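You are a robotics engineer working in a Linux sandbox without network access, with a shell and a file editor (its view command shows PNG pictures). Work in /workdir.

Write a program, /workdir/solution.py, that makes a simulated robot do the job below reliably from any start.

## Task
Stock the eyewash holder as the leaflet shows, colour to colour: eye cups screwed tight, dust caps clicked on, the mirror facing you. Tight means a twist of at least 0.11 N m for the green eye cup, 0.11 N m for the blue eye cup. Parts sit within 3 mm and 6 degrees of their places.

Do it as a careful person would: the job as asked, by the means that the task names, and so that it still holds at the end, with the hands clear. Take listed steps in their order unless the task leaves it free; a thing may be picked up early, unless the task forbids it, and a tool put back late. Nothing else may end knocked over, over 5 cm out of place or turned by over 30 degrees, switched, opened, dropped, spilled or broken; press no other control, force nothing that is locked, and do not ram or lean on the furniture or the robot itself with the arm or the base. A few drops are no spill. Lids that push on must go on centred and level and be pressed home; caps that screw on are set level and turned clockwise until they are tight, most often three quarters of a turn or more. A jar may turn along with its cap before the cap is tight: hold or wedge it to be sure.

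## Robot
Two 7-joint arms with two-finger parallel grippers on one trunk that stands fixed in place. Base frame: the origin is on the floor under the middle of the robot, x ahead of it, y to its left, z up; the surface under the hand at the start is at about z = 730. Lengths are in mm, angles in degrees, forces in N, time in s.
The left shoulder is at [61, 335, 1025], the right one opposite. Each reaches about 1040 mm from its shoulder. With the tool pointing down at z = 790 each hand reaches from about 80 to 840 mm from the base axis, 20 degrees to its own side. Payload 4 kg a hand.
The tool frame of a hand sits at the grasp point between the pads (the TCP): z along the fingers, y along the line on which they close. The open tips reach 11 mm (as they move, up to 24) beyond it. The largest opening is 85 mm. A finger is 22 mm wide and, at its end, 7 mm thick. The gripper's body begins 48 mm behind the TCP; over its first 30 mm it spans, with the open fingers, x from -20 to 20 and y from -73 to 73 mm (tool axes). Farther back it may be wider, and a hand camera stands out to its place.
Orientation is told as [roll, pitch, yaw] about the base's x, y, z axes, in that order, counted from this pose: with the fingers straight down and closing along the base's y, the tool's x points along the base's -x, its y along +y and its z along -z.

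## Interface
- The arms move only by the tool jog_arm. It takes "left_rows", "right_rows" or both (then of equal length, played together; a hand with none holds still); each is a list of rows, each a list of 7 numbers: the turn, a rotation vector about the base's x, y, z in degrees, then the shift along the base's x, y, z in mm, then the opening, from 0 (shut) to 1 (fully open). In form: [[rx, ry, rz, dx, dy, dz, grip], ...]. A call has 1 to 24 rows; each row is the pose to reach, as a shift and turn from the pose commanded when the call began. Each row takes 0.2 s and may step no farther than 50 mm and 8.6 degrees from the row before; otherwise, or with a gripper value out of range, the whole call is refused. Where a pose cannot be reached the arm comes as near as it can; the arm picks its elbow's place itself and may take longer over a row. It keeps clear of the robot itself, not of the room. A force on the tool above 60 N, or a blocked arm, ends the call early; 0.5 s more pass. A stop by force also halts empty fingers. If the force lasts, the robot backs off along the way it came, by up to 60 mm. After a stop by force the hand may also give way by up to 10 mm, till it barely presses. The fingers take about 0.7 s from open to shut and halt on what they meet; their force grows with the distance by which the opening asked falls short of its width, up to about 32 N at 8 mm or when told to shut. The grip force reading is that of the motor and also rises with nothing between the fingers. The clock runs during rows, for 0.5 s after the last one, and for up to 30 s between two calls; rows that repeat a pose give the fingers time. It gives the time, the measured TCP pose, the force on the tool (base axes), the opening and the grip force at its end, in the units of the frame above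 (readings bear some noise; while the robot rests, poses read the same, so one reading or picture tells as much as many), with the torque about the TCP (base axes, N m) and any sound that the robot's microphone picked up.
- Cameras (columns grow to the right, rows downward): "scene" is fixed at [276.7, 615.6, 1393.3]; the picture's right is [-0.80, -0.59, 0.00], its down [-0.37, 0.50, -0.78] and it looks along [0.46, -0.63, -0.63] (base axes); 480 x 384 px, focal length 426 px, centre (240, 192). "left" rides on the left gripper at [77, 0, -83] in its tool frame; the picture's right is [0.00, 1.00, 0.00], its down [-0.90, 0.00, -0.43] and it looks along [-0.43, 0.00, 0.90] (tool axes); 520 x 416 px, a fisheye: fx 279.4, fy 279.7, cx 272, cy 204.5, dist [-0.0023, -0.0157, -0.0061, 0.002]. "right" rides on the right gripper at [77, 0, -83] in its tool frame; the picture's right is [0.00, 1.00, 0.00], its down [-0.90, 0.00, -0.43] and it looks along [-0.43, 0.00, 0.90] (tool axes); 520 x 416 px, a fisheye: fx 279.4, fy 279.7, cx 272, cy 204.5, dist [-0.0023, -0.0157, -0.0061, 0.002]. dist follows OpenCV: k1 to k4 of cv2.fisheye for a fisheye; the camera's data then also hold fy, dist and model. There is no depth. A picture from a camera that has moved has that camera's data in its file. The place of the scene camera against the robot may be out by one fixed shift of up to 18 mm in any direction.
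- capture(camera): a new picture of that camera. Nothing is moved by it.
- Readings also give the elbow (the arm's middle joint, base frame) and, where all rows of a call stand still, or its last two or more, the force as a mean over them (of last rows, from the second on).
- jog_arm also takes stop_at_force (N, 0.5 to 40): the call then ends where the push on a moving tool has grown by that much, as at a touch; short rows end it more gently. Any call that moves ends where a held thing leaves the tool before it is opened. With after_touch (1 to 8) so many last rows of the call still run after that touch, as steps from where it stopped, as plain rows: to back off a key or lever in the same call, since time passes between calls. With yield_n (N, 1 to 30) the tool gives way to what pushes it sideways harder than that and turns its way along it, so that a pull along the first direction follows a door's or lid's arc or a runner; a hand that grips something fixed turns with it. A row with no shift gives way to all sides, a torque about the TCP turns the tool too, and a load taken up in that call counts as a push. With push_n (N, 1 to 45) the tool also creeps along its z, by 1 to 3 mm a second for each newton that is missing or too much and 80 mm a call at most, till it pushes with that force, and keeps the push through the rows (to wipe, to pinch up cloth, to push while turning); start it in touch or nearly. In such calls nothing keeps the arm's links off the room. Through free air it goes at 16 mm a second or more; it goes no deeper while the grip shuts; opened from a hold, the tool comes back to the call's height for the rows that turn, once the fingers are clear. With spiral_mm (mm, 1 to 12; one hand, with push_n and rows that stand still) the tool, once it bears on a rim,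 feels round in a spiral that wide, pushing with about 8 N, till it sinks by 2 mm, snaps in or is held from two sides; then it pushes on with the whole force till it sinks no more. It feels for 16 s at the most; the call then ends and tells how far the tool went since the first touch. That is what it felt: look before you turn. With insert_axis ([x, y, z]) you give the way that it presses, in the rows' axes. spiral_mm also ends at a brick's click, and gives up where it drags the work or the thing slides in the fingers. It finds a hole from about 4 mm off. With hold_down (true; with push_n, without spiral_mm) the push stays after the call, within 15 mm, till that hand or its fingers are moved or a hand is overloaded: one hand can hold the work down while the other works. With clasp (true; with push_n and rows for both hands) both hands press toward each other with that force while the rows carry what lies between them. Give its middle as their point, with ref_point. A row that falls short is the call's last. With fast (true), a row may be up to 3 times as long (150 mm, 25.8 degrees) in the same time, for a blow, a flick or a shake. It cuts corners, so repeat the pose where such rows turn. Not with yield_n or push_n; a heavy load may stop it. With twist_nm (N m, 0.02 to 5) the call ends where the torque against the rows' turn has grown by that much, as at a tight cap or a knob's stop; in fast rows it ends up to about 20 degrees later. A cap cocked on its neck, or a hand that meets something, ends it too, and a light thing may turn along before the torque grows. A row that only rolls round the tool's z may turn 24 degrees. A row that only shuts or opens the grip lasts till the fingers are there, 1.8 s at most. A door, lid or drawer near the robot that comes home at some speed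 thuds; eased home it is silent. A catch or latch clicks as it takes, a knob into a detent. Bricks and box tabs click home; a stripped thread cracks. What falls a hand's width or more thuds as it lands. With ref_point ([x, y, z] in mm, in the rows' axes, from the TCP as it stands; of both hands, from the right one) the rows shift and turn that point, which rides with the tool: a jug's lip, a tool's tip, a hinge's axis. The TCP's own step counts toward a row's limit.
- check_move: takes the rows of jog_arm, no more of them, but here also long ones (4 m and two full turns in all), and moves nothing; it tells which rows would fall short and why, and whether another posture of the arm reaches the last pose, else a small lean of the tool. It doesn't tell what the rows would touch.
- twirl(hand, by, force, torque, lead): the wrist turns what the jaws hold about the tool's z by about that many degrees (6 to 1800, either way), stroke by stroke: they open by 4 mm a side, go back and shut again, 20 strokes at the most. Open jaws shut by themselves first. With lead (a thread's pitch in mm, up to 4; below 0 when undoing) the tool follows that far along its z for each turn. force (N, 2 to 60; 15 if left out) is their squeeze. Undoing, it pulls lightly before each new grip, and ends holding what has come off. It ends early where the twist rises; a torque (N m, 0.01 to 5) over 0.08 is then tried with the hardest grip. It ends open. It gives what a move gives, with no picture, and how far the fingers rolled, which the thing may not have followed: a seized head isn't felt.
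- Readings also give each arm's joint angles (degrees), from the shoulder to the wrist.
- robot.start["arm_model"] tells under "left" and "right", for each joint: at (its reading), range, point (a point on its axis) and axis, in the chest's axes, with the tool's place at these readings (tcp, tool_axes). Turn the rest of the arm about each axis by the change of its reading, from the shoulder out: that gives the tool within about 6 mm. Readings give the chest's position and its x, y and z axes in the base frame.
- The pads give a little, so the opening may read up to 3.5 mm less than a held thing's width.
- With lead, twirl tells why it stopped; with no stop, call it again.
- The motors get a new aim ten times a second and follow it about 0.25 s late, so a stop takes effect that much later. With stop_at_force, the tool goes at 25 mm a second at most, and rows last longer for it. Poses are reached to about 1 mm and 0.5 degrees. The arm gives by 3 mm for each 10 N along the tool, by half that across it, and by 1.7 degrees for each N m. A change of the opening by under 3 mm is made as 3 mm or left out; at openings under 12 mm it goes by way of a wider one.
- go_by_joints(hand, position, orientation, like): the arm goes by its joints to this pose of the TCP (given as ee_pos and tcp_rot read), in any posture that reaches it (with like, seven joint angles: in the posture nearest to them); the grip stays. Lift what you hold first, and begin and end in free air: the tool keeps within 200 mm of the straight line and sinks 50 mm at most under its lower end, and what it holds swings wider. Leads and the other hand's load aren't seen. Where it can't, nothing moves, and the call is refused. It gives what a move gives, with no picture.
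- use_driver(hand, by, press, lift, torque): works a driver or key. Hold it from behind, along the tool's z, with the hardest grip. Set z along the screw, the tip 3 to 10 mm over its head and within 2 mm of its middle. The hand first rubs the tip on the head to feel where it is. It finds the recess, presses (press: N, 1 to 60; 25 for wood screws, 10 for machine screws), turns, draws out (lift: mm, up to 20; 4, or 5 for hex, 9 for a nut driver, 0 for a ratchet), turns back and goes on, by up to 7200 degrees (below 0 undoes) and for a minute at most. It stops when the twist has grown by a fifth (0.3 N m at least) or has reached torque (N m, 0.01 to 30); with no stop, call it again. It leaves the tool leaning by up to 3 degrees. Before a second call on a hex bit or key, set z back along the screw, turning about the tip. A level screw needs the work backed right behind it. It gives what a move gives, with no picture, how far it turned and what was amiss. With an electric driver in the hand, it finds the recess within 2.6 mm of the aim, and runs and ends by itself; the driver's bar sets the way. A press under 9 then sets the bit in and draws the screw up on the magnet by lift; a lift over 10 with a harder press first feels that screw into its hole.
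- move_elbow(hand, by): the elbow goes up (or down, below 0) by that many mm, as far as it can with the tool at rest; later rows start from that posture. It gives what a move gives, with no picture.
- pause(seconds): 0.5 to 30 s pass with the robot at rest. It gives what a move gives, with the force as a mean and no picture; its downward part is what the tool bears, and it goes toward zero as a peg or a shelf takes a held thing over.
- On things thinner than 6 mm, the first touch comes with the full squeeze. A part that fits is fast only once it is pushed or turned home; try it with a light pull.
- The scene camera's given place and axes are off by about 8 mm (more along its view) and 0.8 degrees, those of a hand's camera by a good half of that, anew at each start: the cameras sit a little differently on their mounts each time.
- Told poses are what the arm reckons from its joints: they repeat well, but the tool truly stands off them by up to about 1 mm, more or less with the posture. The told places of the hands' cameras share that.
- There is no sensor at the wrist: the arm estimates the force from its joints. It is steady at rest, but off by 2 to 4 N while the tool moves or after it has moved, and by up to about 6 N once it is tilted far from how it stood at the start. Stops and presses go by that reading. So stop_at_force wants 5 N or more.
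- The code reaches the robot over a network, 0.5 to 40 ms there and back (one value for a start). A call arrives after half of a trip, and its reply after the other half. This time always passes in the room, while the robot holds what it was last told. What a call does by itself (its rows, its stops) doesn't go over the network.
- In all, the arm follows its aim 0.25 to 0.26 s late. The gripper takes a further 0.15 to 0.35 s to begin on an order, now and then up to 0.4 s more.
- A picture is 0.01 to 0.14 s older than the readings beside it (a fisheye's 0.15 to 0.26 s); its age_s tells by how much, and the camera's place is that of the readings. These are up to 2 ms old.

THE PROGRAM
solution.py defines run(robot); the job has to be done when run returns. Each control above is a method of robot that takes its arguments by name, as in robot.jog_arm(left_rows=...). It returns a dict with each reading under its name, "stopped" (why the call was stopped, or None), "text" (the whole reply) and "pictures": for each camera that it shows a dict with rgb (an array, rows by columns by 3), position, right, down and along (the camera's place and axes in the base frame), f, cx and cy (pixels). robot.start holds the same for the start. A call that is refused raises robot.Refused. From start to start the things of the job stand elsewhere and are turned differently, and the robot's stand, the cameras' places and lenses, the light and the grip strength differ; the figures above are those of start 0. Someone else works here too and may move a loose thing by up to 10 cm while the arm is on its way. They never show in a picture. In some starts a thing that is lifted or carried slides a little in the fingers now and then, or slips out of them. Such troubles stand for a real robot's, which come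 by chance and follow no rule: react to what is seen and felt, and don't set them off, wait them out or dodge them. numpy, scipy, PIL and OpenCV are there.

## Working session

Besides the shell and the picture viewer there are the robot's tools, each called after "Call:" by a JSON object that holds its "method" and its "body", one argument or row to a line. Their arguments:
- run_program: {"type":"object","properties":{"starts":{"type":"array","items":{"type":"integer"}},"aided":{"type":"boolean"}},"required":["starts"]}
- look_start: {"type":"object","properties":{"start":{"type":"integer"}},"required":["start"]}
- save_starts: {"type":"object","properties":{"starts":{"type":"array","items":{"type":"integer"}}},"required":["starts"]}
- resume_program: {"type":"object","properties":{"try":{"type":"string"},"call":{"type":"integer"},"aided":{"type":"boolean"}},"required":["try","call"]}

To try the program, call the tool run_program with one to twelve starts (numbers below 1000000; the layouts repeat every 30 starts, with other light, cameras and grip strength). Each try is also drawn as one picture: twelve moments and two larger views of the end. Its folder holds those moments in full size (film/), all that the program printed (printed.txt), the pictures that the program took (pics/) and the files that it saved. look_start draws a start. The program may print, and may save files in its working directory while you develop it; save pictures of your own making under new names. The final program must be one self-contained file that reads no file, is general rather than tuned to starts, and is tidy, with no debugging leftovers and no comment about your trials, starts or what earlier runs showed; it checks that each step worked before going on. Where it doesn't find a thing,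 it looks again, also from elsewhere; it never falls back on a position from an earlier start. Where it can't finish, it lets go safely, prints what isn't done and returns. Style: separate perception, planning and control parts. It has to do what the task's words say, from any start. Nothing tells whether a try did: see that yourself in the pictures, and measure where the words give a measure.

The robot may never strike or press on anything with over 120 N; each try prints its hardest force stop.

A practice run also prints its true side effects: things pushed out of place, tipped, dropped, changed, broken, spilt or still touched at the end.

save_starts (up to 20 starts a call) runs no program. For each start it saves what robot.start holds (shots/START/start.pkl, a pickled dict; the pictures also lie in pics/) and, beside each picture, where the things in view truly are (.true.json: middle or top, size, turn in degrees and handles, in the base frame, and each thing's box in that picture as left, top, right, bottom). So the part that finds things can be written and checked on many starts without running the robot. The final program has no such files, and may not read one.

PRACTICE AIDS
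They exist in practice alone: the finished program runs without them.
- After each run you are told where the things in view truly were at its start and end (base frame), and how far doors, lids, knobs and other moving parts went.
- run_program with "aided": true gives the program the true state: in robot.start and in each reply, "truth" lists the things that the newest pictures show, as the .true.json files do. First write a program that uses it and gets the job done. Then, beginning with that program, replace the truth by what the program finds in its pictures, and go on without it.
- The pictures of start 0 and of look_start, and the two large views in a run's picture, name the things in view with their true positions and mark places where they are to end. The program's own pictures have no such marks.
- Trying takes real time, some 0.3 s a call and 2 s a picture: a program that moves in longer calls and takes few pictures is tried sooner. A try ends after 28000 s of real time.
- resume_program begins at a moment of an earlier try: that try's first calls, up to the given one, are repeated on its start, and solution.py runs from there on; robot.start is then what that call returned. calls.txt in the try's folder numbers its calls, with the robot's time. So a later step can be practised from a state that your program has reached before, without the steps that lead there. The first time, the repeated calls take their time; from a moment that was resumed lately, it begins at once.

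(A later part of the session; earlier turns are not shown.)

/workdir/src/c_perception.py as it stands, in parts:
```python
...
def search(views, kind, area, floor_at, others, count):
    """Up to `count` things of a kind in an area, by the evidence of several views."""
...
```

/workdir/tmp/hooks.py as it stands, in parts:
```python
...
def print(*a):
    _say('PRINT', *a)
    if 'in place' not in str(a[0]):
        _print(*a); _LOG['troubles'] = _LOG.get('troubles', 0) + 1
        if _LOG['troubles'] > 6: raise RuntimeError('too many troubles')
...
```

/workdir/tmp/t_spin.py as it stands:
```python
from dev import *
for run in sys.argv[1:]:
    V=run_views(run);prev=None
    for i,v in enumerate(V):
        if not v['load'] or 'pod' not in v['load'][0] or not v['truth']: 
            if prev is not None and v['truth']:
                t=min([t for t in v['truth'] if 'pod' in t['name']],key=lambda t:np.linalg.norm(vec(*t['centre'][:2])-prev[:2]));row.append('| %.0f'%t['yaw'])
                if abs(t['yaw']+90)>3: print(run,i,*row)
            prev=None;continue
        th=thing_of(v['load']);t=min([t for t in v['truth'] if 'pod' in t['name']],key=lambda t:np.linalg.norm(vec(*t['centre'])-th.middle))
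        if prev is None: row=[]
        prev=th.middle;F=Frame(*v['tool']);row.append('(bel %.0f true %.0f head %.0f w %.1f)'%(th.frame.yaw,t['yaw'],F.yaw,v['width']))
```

```bash
cd /workdir; for s in 22 29; do grep -n -m1 -B7 -A14 "slipped" runs/028_start$s/log.txt | cut -c1-250; echo; done; grep -h "spin" runs/028*/log.txt | wc -l; for d in runs/028*; do python - $d <<'E'
import sys,re,numpy as np
last=None
for l in open(sys.argv[1]+'/log.txt'):
    if 'choose' in l: what=l.split('choose ')[1].split(' [')[0]
    m=re.search(r'v(\d+)\]   TRUE (.*) off\(tool\) \[(.*)\] dz (\S+) tilt (\S+) w (\S+)',l)
    if m and not (what.startswith('blue') and 'bottle' not in what):
        o=np.array(m[3].split(),float);key=(what,round(float(m[4])/2),round(float(m[5])/3))
        if (abs(float(m[4]))>2.6 or float(m[5])>2 or np.linalg.norm(o)>3.5) and key!=last: print(sys.argv[1],'  v'+m[1],what,o,'dz',m[4],'tilt',m[5],'w',m[6])
        last=key
E
done
```

```text
11-[38 t=79 v7]   follow holder True score 0.78 sight 0.96 [581.2 -24.2 730. ] d [ 2. -1.] yaw -90.4
12-[38 t=79 v7] choose green bottle [827.4 277.2 730. ] Transfer(hand='left', pitch=30, take=75, put=90, cost=4.122841801128564)
13-[43 t=86 v8]   follow green bottle True score 0.57 sight 1.00 [827.  276.3 730. ] d [-0.4 -1. ] yaw -90.0
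14-[45 t=91 v8]   feel left False target [826.1 276.5 814.5] at [827.1 276.5 815.2] F [0.1, 1.3, 1.0]
15-[51 t=95 v9]   bring miss [ 0.2 -0.5] cmd-meas [-0.5 -0.5 -0.7]
16-[52 t=97 v9]   grip left 0.0 -> 50.4
17-[54 t=100 v9] CALL jog_arm stopped in row 4 (left hand): the held thing left the tool; the commanded pose is now the measured one None
18:[54 t=100 v9] PRINT green bottle: it slipped out of the fingers.
19-[74 t=122 v15] survey [('holder', [581.0, -23.0], -90, 1.0), ('blue bottle', [738.0, -392.0], -91, 0.47), ('mirror', [715.0, 295.0], -91, 0.72), ('yellow pod', [572.0, -363.0], -91, 0.63), ('yellow pod', [621.0, -364.0], -91, 0.61), ('yellow pod',
20-[74 t=122 v15] choose green bottle [828.2 278.8 730. ] Transfer(hand='left', pitch=30, take=75, put=90, cost=4.123288822707405)
21-[77 t=129 v16]   follow green bottle True score 0.58 sight 1.00 [827.7 277.6 730. ] d [-0.5 -1.2] yaw -90.0
22-[79 t=133 v16]   feel left False target [826.8 277.8 814.5] at [826.6 278.  813.7] F [1.0, 0.5, 1.2]
23-[85 t=138 v17]   bring miss [0.1 0.4] cmd-meas [ 0.1  0.7 -0.3]
24-[86 t=139 v17]   grip left 0.0 -> 49.9
25-[90 t=145 v18]   TRUE green eyewash bottle off(tool) [0.2 0.5 0.2] dz -0.1 tilt 0 w 49.9
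26-[90 t=145 v18]   follow holder True score 0.68 sight 0.43 [581.3 -23.2 730. ] d [-0.1 -0.1] yaw -90.3
27-[90 t=145 v18]   inhand True
28-[93 t=148 v19]   TRUE green eyewash bottle off(tool) [0.1 0.1 0.5] dz -0.4 tilt 0 w 49.9
29-[93 t=148 v19]   follow holder True score 0.71 sight 0.40 [580.9 -23.1 730. ] d [-0.4  0.1] yaw -90.3
30-[93 t=148 v19]   inhand True
31-[94 t=149 v19]   bring miss [-0.1 -0.2] cmd-meas [ 0.3  0.1 -0. ]
32-[95 t=152 v19]   feel left True target [597.6  88.8 816.8] at [598.   88.5 823. ] F [0.3, -0.2, 1.6]

29-[59 t=104 v12] choose blue bottle [ 714.3 -363.1  734. ] Transfer(hand='right', pitch=30, take=135, put=90, cost=4.190956528208043)
30-[64 t=110 v13]   follow blue eye cup True score 0.47 sight 1.00 [ 622.7 -357.4  734. ] d [ 0.9 -0.2] yaw -96.8
31-[64 t=110 v13]   follow blue bottle True score 0.47 sight 1.00 [ 714.1 -363.4  734. ] d [-0.1 -0.3] yaw -96.8
32-[66 t=115 v13]   feel right False target [ 713.4 -364.   818.5] at [ 713.9 -363.5  817.9] F [0.0, -1.1, -0.6]
33-[72 t=120 v14]   bring miss [ 0.5 -0.1] cmd-meas [ 0.3 -0.8  0. ]
34-[73 t=122 v14]   grip right 0.0 -> 50.0
35-[75 t=124 v14] CALL jog_arm stopped in row 4 (right hand): the held thing left the tool; the commanded pose is now the measured one None
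36:[75 t=124 v14] PRINT blue bottle: it slipped out of the fingers.
37-[96 t=148 v20] survey [('holder', [581.0, -36.0], -90, 1.0), ('green bottle', [598.0, 76.0], -90, 1.0), ('mirror', [680.0, 302.0], -90, 0.77), ('yellow pod', [582.0, -423.0], -97, 0.54), ('yellow pod', [532.0, -417.0], -97, 0.53), ('yellow pod', [
38-[96 t=148 v20] choose blue bottle [ 687.  -361.4  734. ] Transfer(hand='right', pitch=30, take=150, put=90, cost=4.2652248498900045)
39-[99 t=154 v21]   follow eye pad pack True score 0.69 sight 0.71 [ 637.1 -457.8  734. ] d [ 0.5 -0.4] yaw -97.2
40-[99 t=154 v21]   follow blue eye cup True score 0.39 sight 0.91 [ 622.3 -357.5  734. ] d [-0.4 -0.1] yaw -96.8
41-[99 t=154 v21]   follow blue bottle True score 0.47 sight 1.00 [ 687.  -361.7  734. ] d [-0.  -0.4] yaw -96.8
42-[101 t=160 v21]   feel right False target [ 686.4 -362.5  818.5] at [ 686.5 -362.5  818.5] F [-0.8, 0.2, -0.5]
43-[103 t=161 v22]   bring miss [ 0.  -0.1] cmd-meas [-0.1  0.2 -0.4]
44-[104 t=162 v22]   grip right 0.0 -> 50.0
45-[108 t=168 v23]   TRUE blue eyewash bottle off(tool) [ 0.1  0.2 -0.1] dz 0.1 tilt 0 w 50.0
46-[108 t=168 v23]   follow holder True score 0.27 sight 0.38 [581.5 -36.8 730. ] d [ 0.6 -0.7] yaw -89.8
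47-[108 t=168 v23]   inhand True
48-[111 t=171 v24]   TRUE blue eyewash bottle off(tool) [-0.1  0.4  0.5] dz -0.5 tilt 0 w 50.0
49-[111 t=171 v24]   follow holder True score 0.49 sight 0.36 [581.1 -36.7 730. ] d [-0.4  0.1] yaw -89.8
50-[111 t=171 v24]   inhand True

5
runs/028_start26   v34 green dust cap [-2.3 -0.1  0.4] dz -0.4 tilt 9 w 42.0
```

```bash
cd /workdir; awk '$1>=52 && $1<=56' runs/028_start22/joints.txt | cut -c1-70; awk '$1>=73 && $1<=77' runs/028_start29/joints.txt | cut -c1-70;  awk '$1>=49 && $1<=53' runs/027_start23/joints.txt | cut -c1-70; sed -n 53,56p runs/028_start22/calls.txt | cut -c1-420; ls runs/028_start22; cat runs/028_start22/printed.txt | tail -5; grep -A22 "choose green dust cap" runs/028_start26/log.txt | cut -c1-140
```

```text
52 jog left [825. 277. 816.] [ -0.  30. 165.] J [-16.  64. -40.  65.  
53 jog left [825. 277. 836.] [ -0.  30. 165.] J [-17.  62. -42.  65.  
54 jog left [825. 277. 966.] [  0.  31. 165.] J [-17.  55. -49.  56.  
55 jog left [ 520.  330. 1050.] [  -0.   15. -180.] J [-44.  19. -58. 
56 jog left [ 580.   51. 1041.] [ -0.  20. 180.] J [  8.  34. -46.  74
73 jog right [ 713. -364.  819.] [   0.   30. -142.] J [-41.  63. -56.
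74 jog right [ 713. -365.  838.] [   0.   30. -142.] J [-42.  62. -57.
75 jog right [ 713. -364.  954.] [   0.   30. -142.] J [-43.  54. -65.
76 jog right [ 520. -330. 1051.] [ -0.  15. 180.] J [-44.  19. -58.  9
77 jog left [ 581.   49. 1039.] [ -0.  20. 180.] J [ 22.  29. -20.  74
49 jog left [904. 318. 815.] [  0.  30. 165.] J [-14.  76. -50.  36.  
50 jog left [904. 318. 836.] [  0.  30. 165.] J [-13.  75. -50.  35.  
51 jog left [599. 122. 934.] [  0.  30. 180.] J [  4.  32. -35. 101.  
53 98.1 s jog_arm
54 99.5 s jog_arm
55 101.9 s jog_arm
56 104.8 s jog_arm
calls.txt
film
film.png
joints.txt
log.txt
pics
printed.txt
solution.py
views.pkl
green bottle: it slipped out of the fingers.
The holder is stocked.
time 933.7 cpu 46
[176 t=390 v28] choose green dust cap [549.1 246.1 734. ] Transfer(hand='left', pitch=0, take=30, put=75, cost=7.893845049288108)
[180 t=395 v29]   follow pink pod True score 0.57 sight 1.00 [543.8 311.5 734. ] d [-0.  -1.2] yaw -92.2
[180 t=395 v29]   follow pink pod True score 0.66 sight 0.91 [593.3 309.6 734. ] d [-0.4 -1.2] yaw -92.2
[180 t=395 v29]   follow green dust cap True score 0.72 sight 1.00 [549.2 246.  734. ] d [ 0.1 -0. ] yaw -92.2
[182 t=399 v29]   feel left False target [549.2 246.  759.4] at [549.1 245.9 758.2] F [2.0, 0.0, 0.7]
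[188 t=403 v30]   bring miss [-0.4 -0.1] cmd-meas [-0.9 -0.1  0.7]
[189 t=405 v30]   grip left 0.0 -> 42.0
[193 t=410 v31]   TRUE green dust cap off(tool) [-1.1 -0.7  0.5] dz -0.5 tilt 0 w 42.0
[193 t=410 v31]   follow holder True score 0.49 sight 0.79 [581.1  -2.7 730. ] d [0.1 0. ] yaw -89.9
[193 t=410 v31]   follow green eye cup True score 0.59 sight 0.84 [598.5 109.2 854. ] d [-0.3  0.1] yaw -89.9
[193 t=410 v31]   inhand True
[196 t=413 v32]   TRUE green dust cap off(tool) [-1.1 -0.6  0.5] dz -0.5 tilt 0 w 42.0
[196 t=413 v32]   follow holder True score 0.52 sight 0.76 [581.2  -2.8 730. ] d [ 0.1 -0.1] yaw -89.9
[196 t=413 v32]   follow green eye cup True score 0.52 sight 0.66 [598.4 109.  854. ] d [-0.1 -0.1] yaw -89.9
[196 t=413 v32]   inhand True
[198 t=415 v32]   bring miss [0.  0.2] cmd-meas [-0.8  0.2  0.9]
[199 t=416 v32]   feel left True target [597.3 109.  905.2] at [598.6 108.9 918.6] F [1.5, 1.8, -1.2]
[203 t=420 v33]   TRUE green dust cap off(tool) [-1.5 -0.3 -0.2] dz 0.2 tilt 1 w 42.0
[203 t=420 v33]   follow holder True score 0.52 sight 0.76 [581.2  -2.7 730. ] d [0. 0.] yaw -89.9
[203 t=420 v33]   follow green eye cup True score 0.53 sight 0.70 [598.6 109.  854. ] d [ 0.2 -0. ] yaw -89.9
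[203 t=420 v33]   inhand True
[208 t=425 v33]   bring miss [ 0.5 -0.4] cmd-meas [ 1.5 -0.9  0.5]
[209 t=426 v33]   feel left True target [598.2 108.9 905.2] at [597.9 108.9 917.4] F [1.4, -1.6, 0.9]
```

Call:
{"method": "run_program", "body": {
  "starts": [120,121,122,123,124,125,126,127,128,130,131,132],
  "aided": true
}}

```text
start 120: the program ran to its end; ended at 919 s after 591 calls; force stops 0; side effects: none; picture: runs/029_start120/film.png
truly, at the start (base frame, mm): eyewash holder middle [633.0, -18.0, 786.0], turned 106.0 degrees; green eyewash bottle middle [834.0, 162.0, 795.0], turned 68.0 degrees; pink pod middle [569.0, 313.0, 775.0], turned -89.0 degrees; pink pod middle [568.0, 363.0, 775.0], turned -89.0 degrees; pink pod middle [619.0, 314.0, 775.0], turned -89.0 degrees; pink pod middle [618.0, 364.0, 775.0], turned -89.0 degrees; eye pad pack middle [676.0, 343.0, 765.0], turned -89.0 degrees; blue eyewash bottle middle [838.0, -145.0, 795.0], turned -111.0 degrees; yellow pod middle [582.0, -332.0, 775.0], turned -102.0 degrees; yellow pod middle [571.0, -381.0, 775.0], turned -102.0 degrees; yellow pod middle [630.0, -343.0, 775.0], turned -102.0 degrees; yellow pod middle [620.0, -392.0, 775.0], turned -102.0 degrees; eye pad pack middle [681.0, -383.0, 765.0], turned -102.0 degrees; mirror middle [732.0, 350.0, 793.0], turned -89.0 degrees; green eye cup middle [652.0, 245.0, 755.0], turned -89.0 degrees; green dust cap middle [578.0, 247.0, 743.0], turned -89.0 degrees
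truly, at the end (base frame, mm): eyewash holder middle [581.0, -8.0, 786.0], turned -90.0 degrees; green eyewash bottle middle [597.0, 105.0, 803.0], turned 82.0 degrees; pink pod middle [534.0, 46.0, 779.0], turned -89.0 degrees; pink pod middle [535.0, -26.0, 779.0], turned -90.0 degrees; pink pod middle [536.0, -62.0, 779.0], turned -89.0 degrees; pink pod middle [535.0, 10.0, 779.0], turned -90.0 degrees; eye pad pack middle [535.0, 105.0, 769.0], turned -90.0 degrees; blue eyewash bottle middle [598.0, -120.0, 803.0], turned -126.0 degrees; yellow pod middle [574.0, 46.0, 779.0], turned -89.0 degrees; yellow pod middle [575.0, 10.0, 779.0], turned -90.0 degrees; yellow pod middle [575.0, -62.0, 779.0], turned -89.0 degrees; yellow pod middle [575.0, -26.0, 779.0], turned -90.0 degrees; eye pad pack middle [536.0, -120.0, 769.0], turned -90.0 degrees; mirror middle [625.0, -7.0, 797.0], turned -90.0 degrees; green eye cup middle [597.0, 105.0, 875.0], turned -90.0 degrees; green dust cap middle [597.0, 105.0, 896.0], turned -45.0 degrees
The holder is stocked.
time 919.0 cpu 47

start 121: the program ran to its end; ended at 917 s after 589 calls; force stops 0; side effects: none; picture: runs/029_start121/film.png
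truly, at the start (base frame, mm): eyewash holder middle [594.0, 20.0, 786.0], turned 41.0 degrees; green eyewash bottle middle [654.0, 308.0, 799.0], turned -88.0 degrees; pink pod middle [498.0, 365.0, 775.0], turned -88.0 degrees; pink pod middle [496.0, 415.0, 775.0], turned -88.0 degrees; pink pod middle [548.0, 367.0, 775.0], turned -88.0 degrees; pink pod middle [546.0, 417.0, 775.0], turned -88.0 degrees; eye pad pack middle [604.0, 397.0, 765.0], turned -88.0 degrees; blue eyewash bottle middle [786.0, -222.0, 795.0], turned 108.0 degrees; yellow pod middle [441.0, -279.0, 775.0], turned -100.0 degrees; yellow pod middle [432.0, -328.0, 775.0], turned -100.0 degrees; yellow pod middle [490.0, -288.0, 775.0], turned -100.0 degrees; yellow pod middle [481.0, -337.0, 775.0], turned -100.0 degrees; eye pad pack middle [542.0, -325.0, 765.0], turned -100.0 degrees; mirror middle [661.0, 404.0, 793.0], turned -88.0 degrees; green eye cup middle [582.0, 298.0, 755.0], turned -88.0 degrees; green dust cap middle [508.0, 299.0, 743.0], turned -88.0 degrees
truly, at the end (base frame, mm): eyewash holder middle [583.0, 20.0, 786.0], turned -91.0 degrees; green eyewash bottle middle [600.0, 133.0, 803.0], turned -121.0 degrees; pink pod middle [537.0, 75.0, 779.0], turned -91.0 degrees; pink pod middle [536.0, 3.0, 779.0], turned -91.0 degrees; pink pod middle [536.0, -33.0, 779.0], turned -91.0 degrees; pink pod middle [537.0, 39.0, 779.0], turned -91.0 degrees; eye pad pack middle [537.0, 133.0, 769.0], turned -91.0 degrees; blue eyewash bottle middle [598.0, -92.0, 803.0], turned 107.0 degrees; yellow pod middle [576.0, -33.0, 779.0], turned -91.0 degrees; yellow pod middle [577.0, 74.0, 779.0], turned -91.0 degrees; yellow pod middle [577.0, 38.0, 779.0], turned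 -91.0 degrees; yellow pod middle [577.0, 3.0, 779.0], turned -91.0 degrees; eye pad pack middle [536.0, -91.0, 769.0], turned -90.0 degrees; mirror middle [627.0, 19.0, 797.0], turned -91.0 degrees; green eye cup middle [600.0, 133.0, 875.0], turned -90.0 degrees; green dust cap middle [600.0, 133.0, 896.0], turned -45.0 degrees
The holder is stocked.
time 917.4 cpu 47

start 122: the program ran to its end; ended at 937 s after 604 calls; force stops 0; side effects: none; picture: runs/029_start122/film.png
truly, at the start (base frame, mm): eyewash holder middle [716.0, 44.0, 786.0], turned 19.0 degrees; green eyewash bottle middle [852.0, 371.0, 795.0], turned -26.0 degrees; pink pod middle [547.0, 308.0, 775.0], turned -92.0 degrees; pink pod middle [549.0, 358.0, 775.0], turned -92.0 degrees; pink pod middle [597.0, 306.0, 775.0], turned -92.0 degrees; pink pod middle [599.0, 356.0, 775.0], turned -92.0 degrees; eye pad pack middle [656.0, 332.0, 765.0], turned -92.0 degrees; blue eyewash bottle middle [806.0, -139.0, 795.0], turned -15.0 degrees; yellow pod middle [529.0, -254.0, 775.0], turned -95.0 degrees; yellow pod middle [525.0, -304.0, 775.0], turned -95.0 degrees; yellow pod middle [579.0, -258.0, 775.0], turned -95.0 degrees; yellow pod middle [575.0, -308.0, 775.0], turned -95.0 degrees; eye pad pack middle [634.0, -291.0, 765.0], turned -95.0 degrees; mirror middle [713.0, 335.0, 793.0], turned -92.0 degrees; green eye cup middle [627.0, 235.0, 755.0], turned -92.0 degrees; green dust cap middle [553.0, 242.0, 743.0], turned -92.0 degrees
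truly, at the end (base frame, mm): eyewash holder middle [603.0, 23.0, 786.0], turned -90.0 degrees; green eyewash bottle middle [618.0, 135.0, 803.0], turned -11.0 degrees; pink pod middle [556.0, 77.0, 779.0], turned -91.0 degrees; pink pod middle [556.0, 5.0, 779.0], turned -91.0 degrees; pink pod middle [557.0, -31.0, 779.0], turned -90.0 degrees; pink pod middle [556.0, 41.0, 779.0], turned -89.0 degrees; eye pad pack middle [556.0, 135.0, 769.0], turned -90.0 degrees; blue eyewash bottle middle [619.0, -89.0, 803.0], turned -36.0 degrees; yellow pod middle [597.0, 77.0, 779.0], turned -90.0 degrees; yellow pod middle [596.0, 41.0, 779.0], turned -90.0 degrees; yellow pod middle [597.0, -31.0, 779.0], turned -90.0 degrees; yellow pod middle [596.0, 4.0, 779.0], turned -90.0 degrees; eye pad pack middle [556.0, -88.0, 769.0], turned -90.0 degrees; mirror middle [646.0, 23.0, 797.0], turned -90.0 degrees; green eye cup middle [618.0, 135.0, 875.0], turned -60.0 degrees; green dust cap middle [618.0, 135.0, 896.0], turned -151.0 degrees
The holder is stocked.
time 936.8 cpu 47

start 123: the program ran to its end; ended at 943 s after 617 calls; force stops 0; side effects: none; picture: runs/029_start123/film.png
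truly, at the start (base frame, mm): eyewash holder middle [558.0, 47.0, 786.0], turned -1.0 degrees; green eyewash bottle middle [627.0, 203.0, 799.0], turned 70.0 degrees; pink pod middle [453.0, 265.0, 775.0], turned -89.0 degrees; pink pod middle [452.0, 315.0, 775.0], turned -89.0 degrees; pink pod middle [503.0, 265.0, 775.0], turned -89.0 degrees; pink pod middle [502.0, 315.0, 775.0], turned -89.0 degrees; eye pad pack middle [561.0, 294.0, 765.0], turned -89.0 degrees; blue eyewash bottle middle [710.0, -191.0, 795.0], turned 180.0 degrees; yellow pod middle [433.0, -327.0, 775.0], turned -91.0 degrees; yellow pod middle [432.0, -377.0, 775.0], turned -91.0 degrees; yellow pod middle [483.0, -328.0, 775.0], turned -91.0 degrees; yellow pod middle [482.0, -378.0, 775.0], turned -91.0 degrees; eye pad pack middle [540.0, -357.0, 765.0], turned -91.0 degrees; mirror middle [617.0, 300.0, 793.0], turned -89.0 degrees; green eye cup middle [536.0, 196.0, 755.0], turned -89.0 degrees; green dust cap middle [462.0, 199.0, 743.0], turned -89.0 degrees
truly, at the end (base frame, mm): eyewash holder middle [583.0, -25.0, 786.0], turned -90.0 degrees; green eyewash bottle middle [599.0, 88.0, 803.0], turned 11.0 degrees; pink pod middle [537.0, -79.0, 779.0], turned -90.0 degrees; pink pod middle [537.0, -42.0, 779.0], turned -92.0 degrees; pink pod middle [537.0, 29.0, 779.0], turned -92.0 degrees; pink pod middle [537.0, -7.0, 779.0], turned -90.0 degrees; eye pad pack middle [536.0, 88.0, 769.0], turned -90.0 degrees; blue eyewash bottle middle [600.0, -136.0, 803.0], turned -179.0 degrees; yellow pod middle [577.0, -79.0, 779.0], turned -90.0 degrees; yellow pod middle [577.0, 29.0, 779.0], turned -90.0 degrees; yellow pod middle [577.0, -6.0, 779.0], turned -87.0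 degrees; yellow pod middle [577.0, -42.0, 779.0], turned -90.0 degrees; eye pad pack middle [537.0, -137.0, 769.0], turned -90.0 degrees; mirror middle [627.0, -24.0, 797.0], turned -90.0 degrees; green eye cup middle [599.0, 88.0, 875.0], turned -88.0 degrees; green dust cap middle [599.0, 88.0, 896.0], turned -46.0 degrees
The holder is stocked.
time 943.2 cpu 48

start 124: the program ran to its end; ended at 886 s after 564 calls; force stops 0; side effects: none; picture: runs/029_start124/film.png
truly, at the start (base frame, mm): eyewash holder middle [672.0, -47.0, 786.0], turned -15.0 degrees; green eyewash bottle middle [831.0, 181.0, 795.0], turned 132.0 degrees; pink pod middle [595.0, 283.0, 775.0], turned -82.0 degrees; pink pod middle [588.0, 332.0, 775.0], turned -82.0 degrees; pink pod middle [644.0, 290.0, 775.0], turned -82.0 degrees; pink pod middle [637.0, 339.0, 775.0], turned -82.0 degrees; eye pad pack middle [698.0, 325.0, 765.0], turned -82.0 degrees; blue eyewash bottle middle [729.0, -253.0, 799.0], turned 113.0 degrees; yellow pod middle [547.0, -309.0, 775.0], turned -98.0 degrees; yellow pod middle [540.0, -359.0, 775.0], turned -98.0 degrees; yellow pod middle [597.0, -316.0, 775.0], turned -98.0 degrees; yellow pod middle [589.0, -366.0, 775.0], turned -98.0 degrees; eye pad pack middle [650.0, -353.0, 765.0], turned -98.0 degrees; mirror middle [756.0, 338.0, 793.0], turned -82.0 degrees; green eye cup middle [685.0, 225.0, 755.0], turned -82.0 degrees; green dust cap middle [612.0, 219.0, 743.0], turned -82.0 degrees
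truly, at the end (base frame, mm): eyewash holder middle [580.0, -5.0, 786.0], turned -90.0 degrees; green eyewash bottle middle [597.0, 107.0, 803.0], turned 148.0 degrees; pink pod middle [535.0, 49.0, 779.0], turned -91.0 degrees; pink pod middle [534.0, 13.0, 779.0], turned -90.0 degrees; pink pod middle [534.0, -59.0, 779.0], turned -89.0 degrees; pink pod middle [534.0, -23.0, 779.0], turned -90.0 degrees; eye pad pack middle [536.0, 107.0, 769.0], turned -90.0 degrees; blue eyewash bottle middle [596.0, -117.0, 803.0], turned 122.0 degrees; yellow pod middle [574.0, 49.0, 779.0], turned -90.0 degrees; yellow pod middle [574.0, 13.0, 779.0], turned -98.0 degrees; yellow pod middle [574.0, -59.0, 779.0], turned -90.0 degrees; yellow pod middle [574.0, -23.0, 779.0], turned -90.0 degrees; eye pad pack middle [534.0, -116.0, 769.0], turned -91.0 degrees; mirror middle [624.0, -5.0, 797.0], turned -90.0 degrees; green eye cup middle [597.0, 107.0, 875.0], turned -72.0 degrees; green dust cap middle [597.0, 107.0, 896.0], turned -154.0 degrees
The holder is stocked.
time 885.7 cpu 47

start 125: the program ran to its end; ended at 876 s after 557 calls; force stops 0; side effects: none; picture: runs/029_start125/film.png
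truly, at the start (base frame, mm): eyewash holder middle [606.0, -18.0, 786.0], turned 161.0 degrees; green eyewash bottle middle [724.0, 146.0, 795.0], turned -9.0 degrees; pink pod middle [518.0, 322.0, 775.0], turned -90.0 degrees; pink pod middle [518.0, 372.0, 775.0], turned -90.0 degrees; pink pod middle [568.0, 322.0, 775.0], turned -90.0 degrees; pink pod middle [568.0, 372.0, 775.0], turned -90.0 degrees; eye pad pack middle [626.0, 351.0, 765.0], turned -90.0 degrees; blue eyewash bottle middle [747.0, -219.0, 795.0], turned 77.0 degrees; yellow pod middle [464.0, -306.0, 775.0], turned -90.0 degrees; yellow pod middle [464.0, -356.0, 775.0], turned -90.0 degrees; yellow pod middle [514.0, -306.0, 775.0], turned -90.0 degrees; yellow pod middle [514.0, -356.0, 775.0], turned -90.0 degrees; eye pad pack middle [572.0, -334.0, 765.0], turned -90.0 degrees; mirror middle [682.0, 356.0, 793.0], turned -90.0 degrees; green eye cup middle [600.0, 253.0, 755.0], turned -90.0 degrees; green dust cap middle [526.0, 256.0, 743.0], turned -90.0 degrees
truly, at the end (base frame, mm): eyewash holder middle [581.0, 4.0, 786.0], turned -90.0 degrees; green eyewash bottle middle [596.0, 116.0, 803.0], turned -9.0 degrees; pink pod middle [535.0, 58.0, 779.0], turned -90.0 degrees; pink pod middle [535.0, 22.0, 779.0], turned -90.0 degrees; pink pod middle [535.0, -50.0, 779.0], turned -89.0 degrees; pink pod middle [535.0, -14.0, 779.0], turned -90.0 degrees; eye pad pack middle [536.0, 116.0, 769.0], turned -90.0 degrees; blue eyewash bottle middle [598.0, -108.0, 803.0], turned 32.0 degrees; yellow pod middle [576.0, -50.0, 779.0], turned -89.0 degrees; yellow pod middle [575.0, 58.0, 779.0], turned -91.0 degrees; yellow pod middle [575.0, 23.0, 779.0], turned -90.0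 degrees; yellow pod middle [575.0, -14.0, 779.0], turned -89.0 degrees; eye pad pack middle [535.0, -108.0, 769.0], turned -90.0 degrees; mirror middle [625.0, 5.0, 797.0], turned -90.0 degrees; green eye cup middle [596.0, 116.0, 875.0], turned -89.0 degrees; green dust cap middle [596.0, 116.0, 896.0], turned -45.0 degrees
The holder is stocked.
time 876.3 cpu 46

start 126: the program ran to its end; ended at 902 s after 586 calls; force stops 0; side effects: none; picture: runs/029_start126/film.png
truly, at the start (base frame, mm): eyewash holder middle [666.0, -90.0, 786.0], turned -166.0 degrees; green eyewash bottle middle [818.0, 70.0, 795.0], turned -152.0 degrees; pink pod middle [584.0, 297.0, 775.0], turned -101.0 degrees; pink pod middle [594.0, 346.0, 775.0], turned -101.0 degrees; pink pod middle [633.0, 287.0, 775.0], turned -101.0 degrees; pink pod middle [643.0, 336.0, 775.0], turned -101.0 degrees; eye pad pack middle [695.0, 303.0, 765.0], turned -101.0 degrees; blue eyewash bottle middle [794.0, -326.0, 795.0], turned 48.0 degrees; yellow pod middle [530.0, -347.0, 775.0], turned -93.0 degrees; yellow pod middle [527.0, -397.0, 775.0], turned -93.0 degrees; yellow pod middle [580.0, -350.0, 775.0], turned -93.0 degrees; yellow pod middle [577.0, -400.0, 775.0], turned -93.0 degrees; eye pad pack middle [636.0, -381.0, 765.0], turned -93.0 degrees; mirror middle [751.0, 297.0, 793.0], turned -101.0 degrees; green eye cup middle [650.0, 212.0, 755.0], turned -101.0 degrees; green dust cap middle [579.0, 231.0, 743.0], turned -101.0 degrees
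truly, at the end (base frame, mm): eyewash holder middle [583.0, -21.0, 786.0], turned -90.0 degrees; green eyewash bottle middle [601.0, 91.0, 803.0], turned -141.0 degrees; pink pod middle [537.0, -75.0, 779.0], turned -90.0 degrees; pink pod middle [537.0, -38.0, 779.0], turned -91.0 degrees; pink pod middle [537.0, 33.0, 779.0], turned -90.0 degrees; pink pod middle [537.0, -2.0, 779.0], turned -90.0 degrees; eye pad pack middle [537.0, 92.0, 769.0], turned -91.0 degrees; blue eyewash bottle middle [598.0, -133.0, 803.0], turned 17.0 degrees; yellow pod middle [577.0, -75.0, 779.0], turned -91.0 degrees; yellow pod middle [577.0, -39.0, 779.0], turned -90.0 degrees; yellow pod middle [577.0, -3.0, 779.0], turned -91.0 degrees; yellow pod middle [577.0, 33.0, 779.0], turned -91.0 degrees; eye pad pack middle [536.0, -132.0, 769.0], turned -90.0 degrees; mirror middle [627.0, -21.0, 797.0], turned -90.0 degrees; green eye cup middle [601.0, 91.0, 875.0], turned -93.0 degrees; green dust cap middle [601.0, 91.0, 896.0], turned -46.0 degrees
The holder is stocked.
time 902.0 cpu 47

start 127: the program ran to its end; ended at 891 s after 591 calls; force stops 0; side effects: none; picture: runs/029_start127/film.png
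truly, at the start (base frame, mm): eyewash holder middle [592.0, 25.0, 786.0], turned -179.0 degrees; green eyewash bottle middle [715.0, 176.0, 795.0], turned 56.0 degrees; pink pod middle [441.0, 264.0, 775.0], turned -99.0 degrees; pink pod middle [449.0, 313.0, 775.0], turned -99.0 degrees; pink pod middle [490.0, 255.0, 775.0], turned -99.0 degrees; pink pod middle [499.0, 305.0, 775.0], turned -99.0 degrees; eye pad pack middle [552.0, 274.0, 765.0], turned -99.0 degrees; blue eyewash bottle middle [797.0, -260.0, 795.0], turned -175.0 degrees; yellow pod middle [469.0, -371.0, 775.0], turned -95.0 degrees; yellow pod middle [465.0, -421.0, 775.0], turned -95.0 degrees; yellow pod middle [519.0, -375.0, 775.0], turned -95.0 degrees; yellow pod middle [515.0, -425.0, 775.0], turned -95.0 degrees; eye pad pack middle [575.0, -408.0, 765.0], turned -95.0 degrees; mirror middle [609.0, 269.0, 793.0], turned -99.0 degrees; green eye cup middle [510.0, 181.0, 755.0], turned -99.0 degrees; green dust cap middle [438.0, 197.0, 743.0], turned -99.0 degrees
truly, at the end (base frame, mm): eyewash holder middle [582.0, -63.0, 786.0], turned -90.0 degrees; green eyewash bottle middle [598.0, 49.0, 803.0], turned 58.0 degrees; pink pod middle [536.0, -116.0, 779.0], turned -89.0 degrees; pink pod middle [536.0, -80.0, 779.0], turned -90.0 degrees; pink pod middle [536.0, -9.0, 779.0], turned -89.0 degrees; pink pod middle [536.0, -45.0, 779.0], turned -90.0 degrees; eye pad pack middle [535.0, 49.0, 769.0], turned -90.0 degrees; blue eyewash bottle middle [599.0, -174.0, 803.0], turned 156.0 degrees; yellow pod middle [576.0, -116.0, 779.0], turned -90.0 degrees; yellow pod middle [576.0, -9.0, 779.0], turned -89.0 degrees; yellow pod middle [576.0, -45.0, 779.0], turned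 -90.0 degrees; yellow pod middle [576.0, -80.0, 779.0], turned -90.0 degrees; eye pad pack middle [537.0, -174.0, 769.0], turned -90.0 degrees; mirror middle [626.0, -62.0, 797.0], turned -90.0 degrees; green eye cup middle [598.0, 49.0, 875.0], turned -88.0 degrees; green dust cap middle [598.0, 49.0, 896.0], turned -80.0 degrees
The holder is stocked.
time 891.1 cpu 45

start 128: the program ran to its end; ended at 907 s after 589 calls; force stops 0; side effects: none; picture: runs/029_start128/film.png
truly, at the start (base frame, mm): eyewash holder middle [633.0, -36.0, 786.0], turned -2.0 degrees; green eyewash bottle middle [762.0, 321.0, 795.0], turned -50.0 degrees; pink pod middle [445.0, 299.0, 775.0], turned -91.0 degrees; pink pod middle [447.0, 349.0, 775.0], turned -91.0 degrees; pink pod middle [495.0, 298.0, 775.0], turned -91.0 degrees; pink pod middle [497.0, 348.0, 775.0], turned -91.0 degrees; eye pad pack middle [554.0, 324.0, 765.0], turned -91.0 degrees; blue eyewash bottle middle [695.0, -260.0, 795.0], turned -114.0 degrees; yellow pod middle [468.0, -297.0, 775.0], turned -81.0 degrees; yellow pod middle [476.0, -347.0, 775.0], turned -81.0 degrees; yellow pod middle [517.0, -289.0, 775.0], turned -81.0 degrees; yellow pod middle [525.0, -338.0, 775.0], turned -81.0 degrees; eye pad pack middle [579.0, -307.0, 765.0], turned -81.0 degrees; mirror middle [611.0, 328.0, 793.0], turned -91.0 degrees; green eye cup middle [526.0, 227.0, 755.0], turned -91.0 degrees; green dust cap middle [452.0, 233.0, 743.0], turned -91.0 degrees
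truly, at the end (base frame, mm): eyewash holder middle [583.0, 14.0, 786.0], turned -90.0 degrees; green eyewash bottle middle [599.0, 126.0, 803.0], turned -8.0 degrees; pink pod middle [536.0, -40.0, 779.0], turned -91.0 degrees; pink pod middle [536.0, -4.0, 779.0], turned -90.0 degrees; pink pod middle [537.0, 68.0, 779.0], turned -90.0 degrees; pink pod middle [537.0, 32.0, 779.0], turned -90.0 degrees; eye pad pack middle [536.0, 127.0, 769.0], turned -90.0 degrees; blue eyewash bottle middle [598.0, -98.0, 803.0], turned -104.0 degrees; yellow pod middle [576.0, -41.0, 779.0], turned -90.0 degrees; yellow pod middle [577.0, 68.0, 779.0], turned -90.0 degrees; yellow pod middle [576.0, 32.0, 779.0], turned -93.0 degrees; yellow pod middle [576.0, -4.0, 779.0], turned -90.0 degrees; eye pad pack middle [535.0, -99.0, 769.0], turned -90.0 degrees; mirror middle [626.0, 14.0, 797.0], turned -90.0 degrees; green eye cup middle [599.0, 126.0, 875.0], turned -93.0 degrees; green dust cap middle [599.0, 126.0, 896.0], turned -45.0 degrees
The holder is stocked.
time 907.2 cpu 47

start 130: the program ran to its end; ended at 883 s after 578 calls; force stops 0; side effects: none; picture: runs/029_start130/film.png
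truly, at the start (base frame, mm): eyewash holder middle [657.0, 120.0, 786.0], turned 33.0 degrees; green eyewash bottle middle [848.0, 409.0, 795.0], turned -132.0 degrees; pink pod middle [509.0, 399.0, 775.0], turned -84.0 degrees; pink pod middle [504.0, 449.0, 775.0], turned -84.0 degrees; pink pod middle [559.0, 404.0, 775.0], turned -84.0 degrees; pink pod middle [554.0, 454.0, 775.0], turned -84.0 degrees; eye pad pack middle [614.0, 437.0, 765.0], turned -84.0 degrees; blue eyewash bottle middle [691.0, -242.0, 799.0], turned -98.0 degrees; yellow pod middle [525.0, -233.0, 775.0], turned -111.0 degrees; yellow pod middle [507.0, -280.0, 775.0], turned -111.0 degrees; yellow pod middle [572.0, -251.0, 775.0], turned -111.0 degrees; yellow pod middle [554.0, -298.0, 775.0], turned -111.0 degrees; eye pad pack middle [616.0, -298.0, 765.0], turned -111.0 degrees; mirror middle [670.0, 448.0, 793.0], turned -84.0 degrees; green eye cup middle [598.0, 337.0, 755.0], turned -84.0 degrees; green dust cap middle [524.0, 334.0, 743.0], turned -84.0 degrees
truly, at the end (base frame, mm): eyewash holder middle [581.0, 66.0, 786.0], turned -90.0 degrees; green eyewash bottle middle [596.0, 179.0, 803.0], turned -120.0 degrees; pink pod middle [535.0, 120.0, 779.0], turned -89.0 degrees; pink pod middle [535.0, 84.0, 779.0], turned -89.0 degrees; pink pod middle [535.0, 12.0, 779.0], turned -90.0 degrees; pink pod middle [535.0, 48.0, 779.0], turned -90.0 degrees; eye pad pack middle [534.0, 179.0, 769.0], turned -90.0 degrees; blue eyewash bottle middle [598.0, -46.0, 803.0], turned -91.0 degrees; yellow pod middle [575.0, 12.0, 779.0], turned -90.0 degrees; yellow pod middle [575.0, 120.0, 779.0], turned -90.0 degrees; yellow pod middle [575.0, 85.0, 779.0], turned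 -90.0 degrees; yellow pod middle [575.0, 48.0, 779.0], turned -90.0 degrees; eye pad pack middle [534.0, -45.0, 769.0], turned -90.0 degrees; mirror middle [625.0, 67.0, 797.0], turned -90.0 degrees; green eye cup middle [596.0, 179.0, 875.0], turned -75.0 degrees; green dust cap middle [596.0, 179.0, 896.0], turned -45.0 degrees
The holder is stocked.
time 883.2 cpu 47

start 131: the program ran to its end; ended at 902 s after 581 calls; force stops 0; side effects: none; picture: runs/029_start131/film.png
truly, at the start (base frame, mm): eyewash holder middle [552.0, 27.0, 786.0], turned -42.0 degrees; green eyewash bottle middle [648.0, 288.0, 799.0], turned -97.0 degrees; pink pod middle [467.0, 323.0, 775.0], turned -82.0 degrees; pink pod middle [460.0, 372.0, 775.0], turned -82.0 degrees; pink pod middle [517.0, 330.0, 775.0], turned -82.0 degrees; pink pod middle [509.0, 379.0, 775.0], turned -82.0 degrees; eye pad pack middle [570.0, 366.0, 765.0], turned -82.0 degrees; blue eyewash bottle middle [637.0, -234.0, 799.0], turned 66.0 degrees; yellow pod middle [458.0, -300.0, 775.0], turned -95.0 degrees; yellow pod middle [453.0, -350.0, 775.0], turned -95.0 degrees; yellow pod middle [508.0, -304.0, 775.0], turned -95.0 degrees; yellow pod middle [503.0, -354.0, 775.0], turned -95.0 degrees; eye pad pack middle [563.0, -337.0, 765.0], turned -95.0 degrees; mirror middle [629.0, 380.0, 793.0], turned -82.0 degrees; green eye cup middle [559.0, 265.0, 755.0], turned -82.0 degrees; green dust cap middle [485.0, 259.0, 743.0], turned -82.0 degrees
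truly, at the end (base frame, mm): eyewash holder middle [582.0, 13.0, 786.0], turned -90.0 degrees; green eyewash bottle middle [599.0, 125.0, 803.0], turned -136.0 degrees; pink pod middle [535.0, -41.0, 779.0], turned 24.0 degrees; pink pod middle [535.0, -5.0, 779.0], turned -6.0 degrees; pink pod middle [536.0, 67.0, 779.0], turned -33.0 degrees; pink pod middle [536.0, 31.0, 779.0], turned -6.0 degrees; eye pad pack middle [536.0, 125.0, 769.0], turned -90.0 degrees; blue eyewash bottle middle [598.0, -100.0, 803.0], turned 73.0 degrees; yellow pod middle [575.0, -41.0, 779.0], turned -90.0 degrees; yellow pod middle [576.0, 67.0, 779.0], turned -91.0 degrees; yellow pod middle [576.0, 31.0, 779.0], turned -89.0 degrees; yellow pod middle [576.0, -5.0, 779.0], turned -90.0 degrees; eye pad pack middle [536.0, -99.0, 769.0], turned -90.0 degrees; mirror middle [626.0, 13.0, 797.0], turned -90.0 degrees; green eye cup middle [599.0, 125.0, 875.0], turned -75.0 degrees; green dust cap middle [599.0, 125.0, 896.0], turned -45.0 degrees
The holder is stocked.
time 902.1 cpu 45

start 132: the program ran to its end; ended at 887 s after 586 calls; force stops 0; side effects: none; picture: runs/029_start132/film.png
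truly, at the start (base frame, mm): eyewash holder middle [578.0, -113.0, 786.0], turned 19.0 degrees; green eyewash bottle middle [808.0, 209.0, 795.0], turned 15.0 degrees; pink pod middle [449.0, 241.0, 775.0], turned -99.0 degrees; pink pod middle [457.0, 291.0, 775.0], turned -99.0 degrees; pink pod middle [498.0, 233.0, 775.0], turned -99.0 degrees; pink pod middle [506.0, 283.0, 775.0], turned -99.0 degrees; eye pad pack middle [560.0, 252.0, 765.0], turned -99.0 degrees; blue eyewash bottle middle [695.0, -425.0, 795.0], turned 127.0 degrees; yellow pod middle [467.0, -388.0, 775.0], turned -97.0 degrees; yellow pod middle [461.0, -438.0, 775.0], turned -97.0 degrees; yellow pod middle [517.0, -394.0, 775.0], turned -97.0 degrees; yellow pod middle [511.0, -444.0, 775.0], turned -97.0 degrees; eye pad pack middle [571.0, -429.0, 765.0], turned -97.0 degrees; mirror middle [616.0, 248.0, 793.0], turned -99.0 degrees; green eye cup middle [519.0, 159.0, 755.0], turned -99.0 degrees; green dust cap middle [446.0, 175.0, 743.0], turned -99.0 degrees
truly, at the end (base frame, mm): eyewash holder middle [582.0, -81.0, 786.0], turned -90.0 degrees; green eyewash bottle middle [597.0, 31.0, 803.0], turned 15.0 degrees; pink pod middle [536.0, -136.0, 779.0], turned -87.0 degrees; pink pod middle [536.0, -100.0, 779.0], turned -90.0 degrees; pink pod middle [535.0, -28.0, 779.0], turned -88.0 degrees; pink pod middle [535.0, -64.0, 779.0], turned -90.0 degrees; eye pad pack middle [535.0, 31.0, 769.0], turned -90.0 degrees; blue eyewash bottle middle [598.0, -194.0, 803.0], turned 77.0 degrees; yellow pod middle [576.0, -136.0, 779.0], turned -90.0 degrees; yellow pod middle [575.0, -28.0, 779.0], turned -89.0 degrees; yellow pod middle [575.0, -63.0, 779.0], turned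 -90.0 degrees; yellow pod middle [576.0, -99.0, 779.0], turned -90.0 degrees; eye pad pack middle [537.0, -194.0, 769.0], turned -90.0 degrees; mirror middle [626.0, -82.0, 797.0], turned -90.0 degrees; green eye cup middle [597.0, 31.0, 875.0], turned -90.0 degrees; green dust cap middle [597.0, 31.0, 896.0], turned -49.0 degrees
The holder is stocked.
time 887.1 cpu 46
```

```bash
cd /workdir; grep -m1 survey runs/029_start131/log.txt | cut -c1-1000; grep -h "spin\|choose pink" runs/029_start131/log.txt | cut -c1-120; grep -B3 -A8 "spin" runs/029_start124/log.txt | grep "spin\|choose" | cut -c1-120; cd tmp; python t_spin.py 029_start124; cd ..; for d in runs/028* runs/029*; do grep -m1 survey $d/log.txt | grep -o "('tray.*" | tr -d "\n"; echo " $d"; done
```

```text
[20 t=36 v5] survey [('holder', [554.0, 27.0], -42, 1.0), ('green bottle', [648.0, 288.0], -171, 0.56), ('blue bottle', [639.0, -235.0], -95, 0.49), ('mirror', [630.0, 381.0], -82, 0.76), ('yellow pod', [510.0, -306.0], -95, 0.59), ('yellow pod', [456.0, -351.0], -95, 0.51), ('yellow pod', [505.0, -354.0], -95, 0.51), ('yellow pod', [460.0, -301.0], -95, 0.51), ('pink pod', [460.0, 373.0], -171, 0.61), ('pink pod', [517.0, 330.0], -171, 0.56), ('pink pod', [510.0, 380.0], -171, 0.56), ('pink pod', [468.0, 323.0], -171, 0.53), ('eye pad pack', [570.0, 364.0], -81, 0.82), ('eye pad pack', [565.0, -338.0], -95, 0.79), ('green eye cup', [560.0, 265.0], -171, 0.5), ('blue eye cup', [547.0, -236.0], -95, 0.45), ('green dust cap', [486.0, 258.0], -171, 0.58), ('blue dust cap', [474.0, -236.0], -95, 0.56), ('tray', [537.0, -301.0], -95, 0.57), ('tray', [564.0, 350.0], -171, 0.39)]
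[403 t=669 v62] choose pink pod [516.5 329.4 734. ] Transfer(hand='left', pitch=25, take=90, put=90, cost=4.942986391248
[421 t=696 v65]   spin 8
[424 t=699 v66]   spin 24
[434 t=712 v67] choose pink pod [467.7 321.9 734. ] Transfer(hand='left', pitch=25, take=90, put=90, cost=4.406966055090
[450 t=733 v70]   spin 3
[453 t=736 v71]   spin -24
[463 t=749 v72] choose pink pod [509.  378.6 734. ] Transfer(hand='left', pitch=25, take=90, put=90, cost=6.042923267898
[479 t=772 v75]   spin 6
[482 t=774 v76]   spin 24
[491 t=785 v77] choose pink pod [459.7 372.9 730. ] Transfer(hand='left', pitch=25, take=90, put=90, cost=6.217349073781
[507 t=806 v80]   spin 6
[429 t=711 v70]   spin 11
029_start124 57 (bel -90 true -90 head -0 w 18.0) (bel -90 true -90 head -0 w 18.0) | -98
('tray', [568.0, -416.0], -76, 0.64), ('tray', [576.0, 210.0], -95, 0.6)] runs/028_start13
('tray', [649.0, -358.0], -91, 0.62), ('tray', [624.0, 258.0], -92, 0.55)] runs/028_start22
('tray', [633.0, -298.0], -88, 0.66), ('tray', [624.0, 337.0], -93, 0.58)] runs/028_start23
('tray', [656.0, -354.0], -73, 0.66), ('tray', [638.0, 265.0], -92, 0.62)] runs/028_start24
('tray', [616.0, -315.0], -97, 0.65), ('tray', [623.0, 303.0], -92, 0.57)] runs/028_start26
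('tray', [530.0, 280.0], -83, 0.63), ('tray', [503.0, -319.0], -83, 0.62)] runs/028_start27
('tray', [598.0, 262.0], -90, 0.6), ('tray', [609.0, -420.0], -97, 0.58)] runs/028_start29
('tray', [659.0, -342.0], -103, 0.68), ('tray', [647.0, 310.0], -89, 0.58)] runs/029_start120
('tray', [517.0, -285.0], -100, 0.66), ('tray', [576.0, 362.0], -88, 0.54)] runs/029_start121
('tray', [608.0, -253.0], -95, 0.65), ('tray', [627.0, 299.0], -92, 0.62)] runs/029_start122
('tray', [511.0, -323.0], -91, 0.58), ('tray', [530.0, 260.0], -89, 0.49)] runs/029_start123
('tray', [673.0, 288.0], -82, 0.64), ('tray', [625.0, -314.0], -98, 0.63)] runs/029_start124
('tray', [542.0, -299.0], -90, 0.67), ('tray', [599.0, 317.0], -90, 0.61)] runs/029_start125
('tray', [606.0, -345.0], -93, 0.63), ('tray', [659.0, 275.0], -101, 0.62)] runs/029_start126
('tray', [548.0, -371.0], -95, 0.63), ('tray', [519.0, 242.0], -99, 0.57)] runs/029_start127
('tray', [542.0, -278.0], -80, 0.64), ('tray', [523.0, 291.0], -92, 0.61)] runs/029_start128
('tray', [603.0, -255.0], -111, 0.63), ('tray', [588.0, 401.0], -84, 0.57)] runs/029_start130
('tray', [537.0, -301.0], -95, 0.57), ('tray', [564.0, 350.0], -171, 0.39)] runs/029_start131
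('tray', [544.0, -391.0], -97, 0.62), ('tray', [523.0, 222.0], -99, 0.55)] runs/029_start132
```

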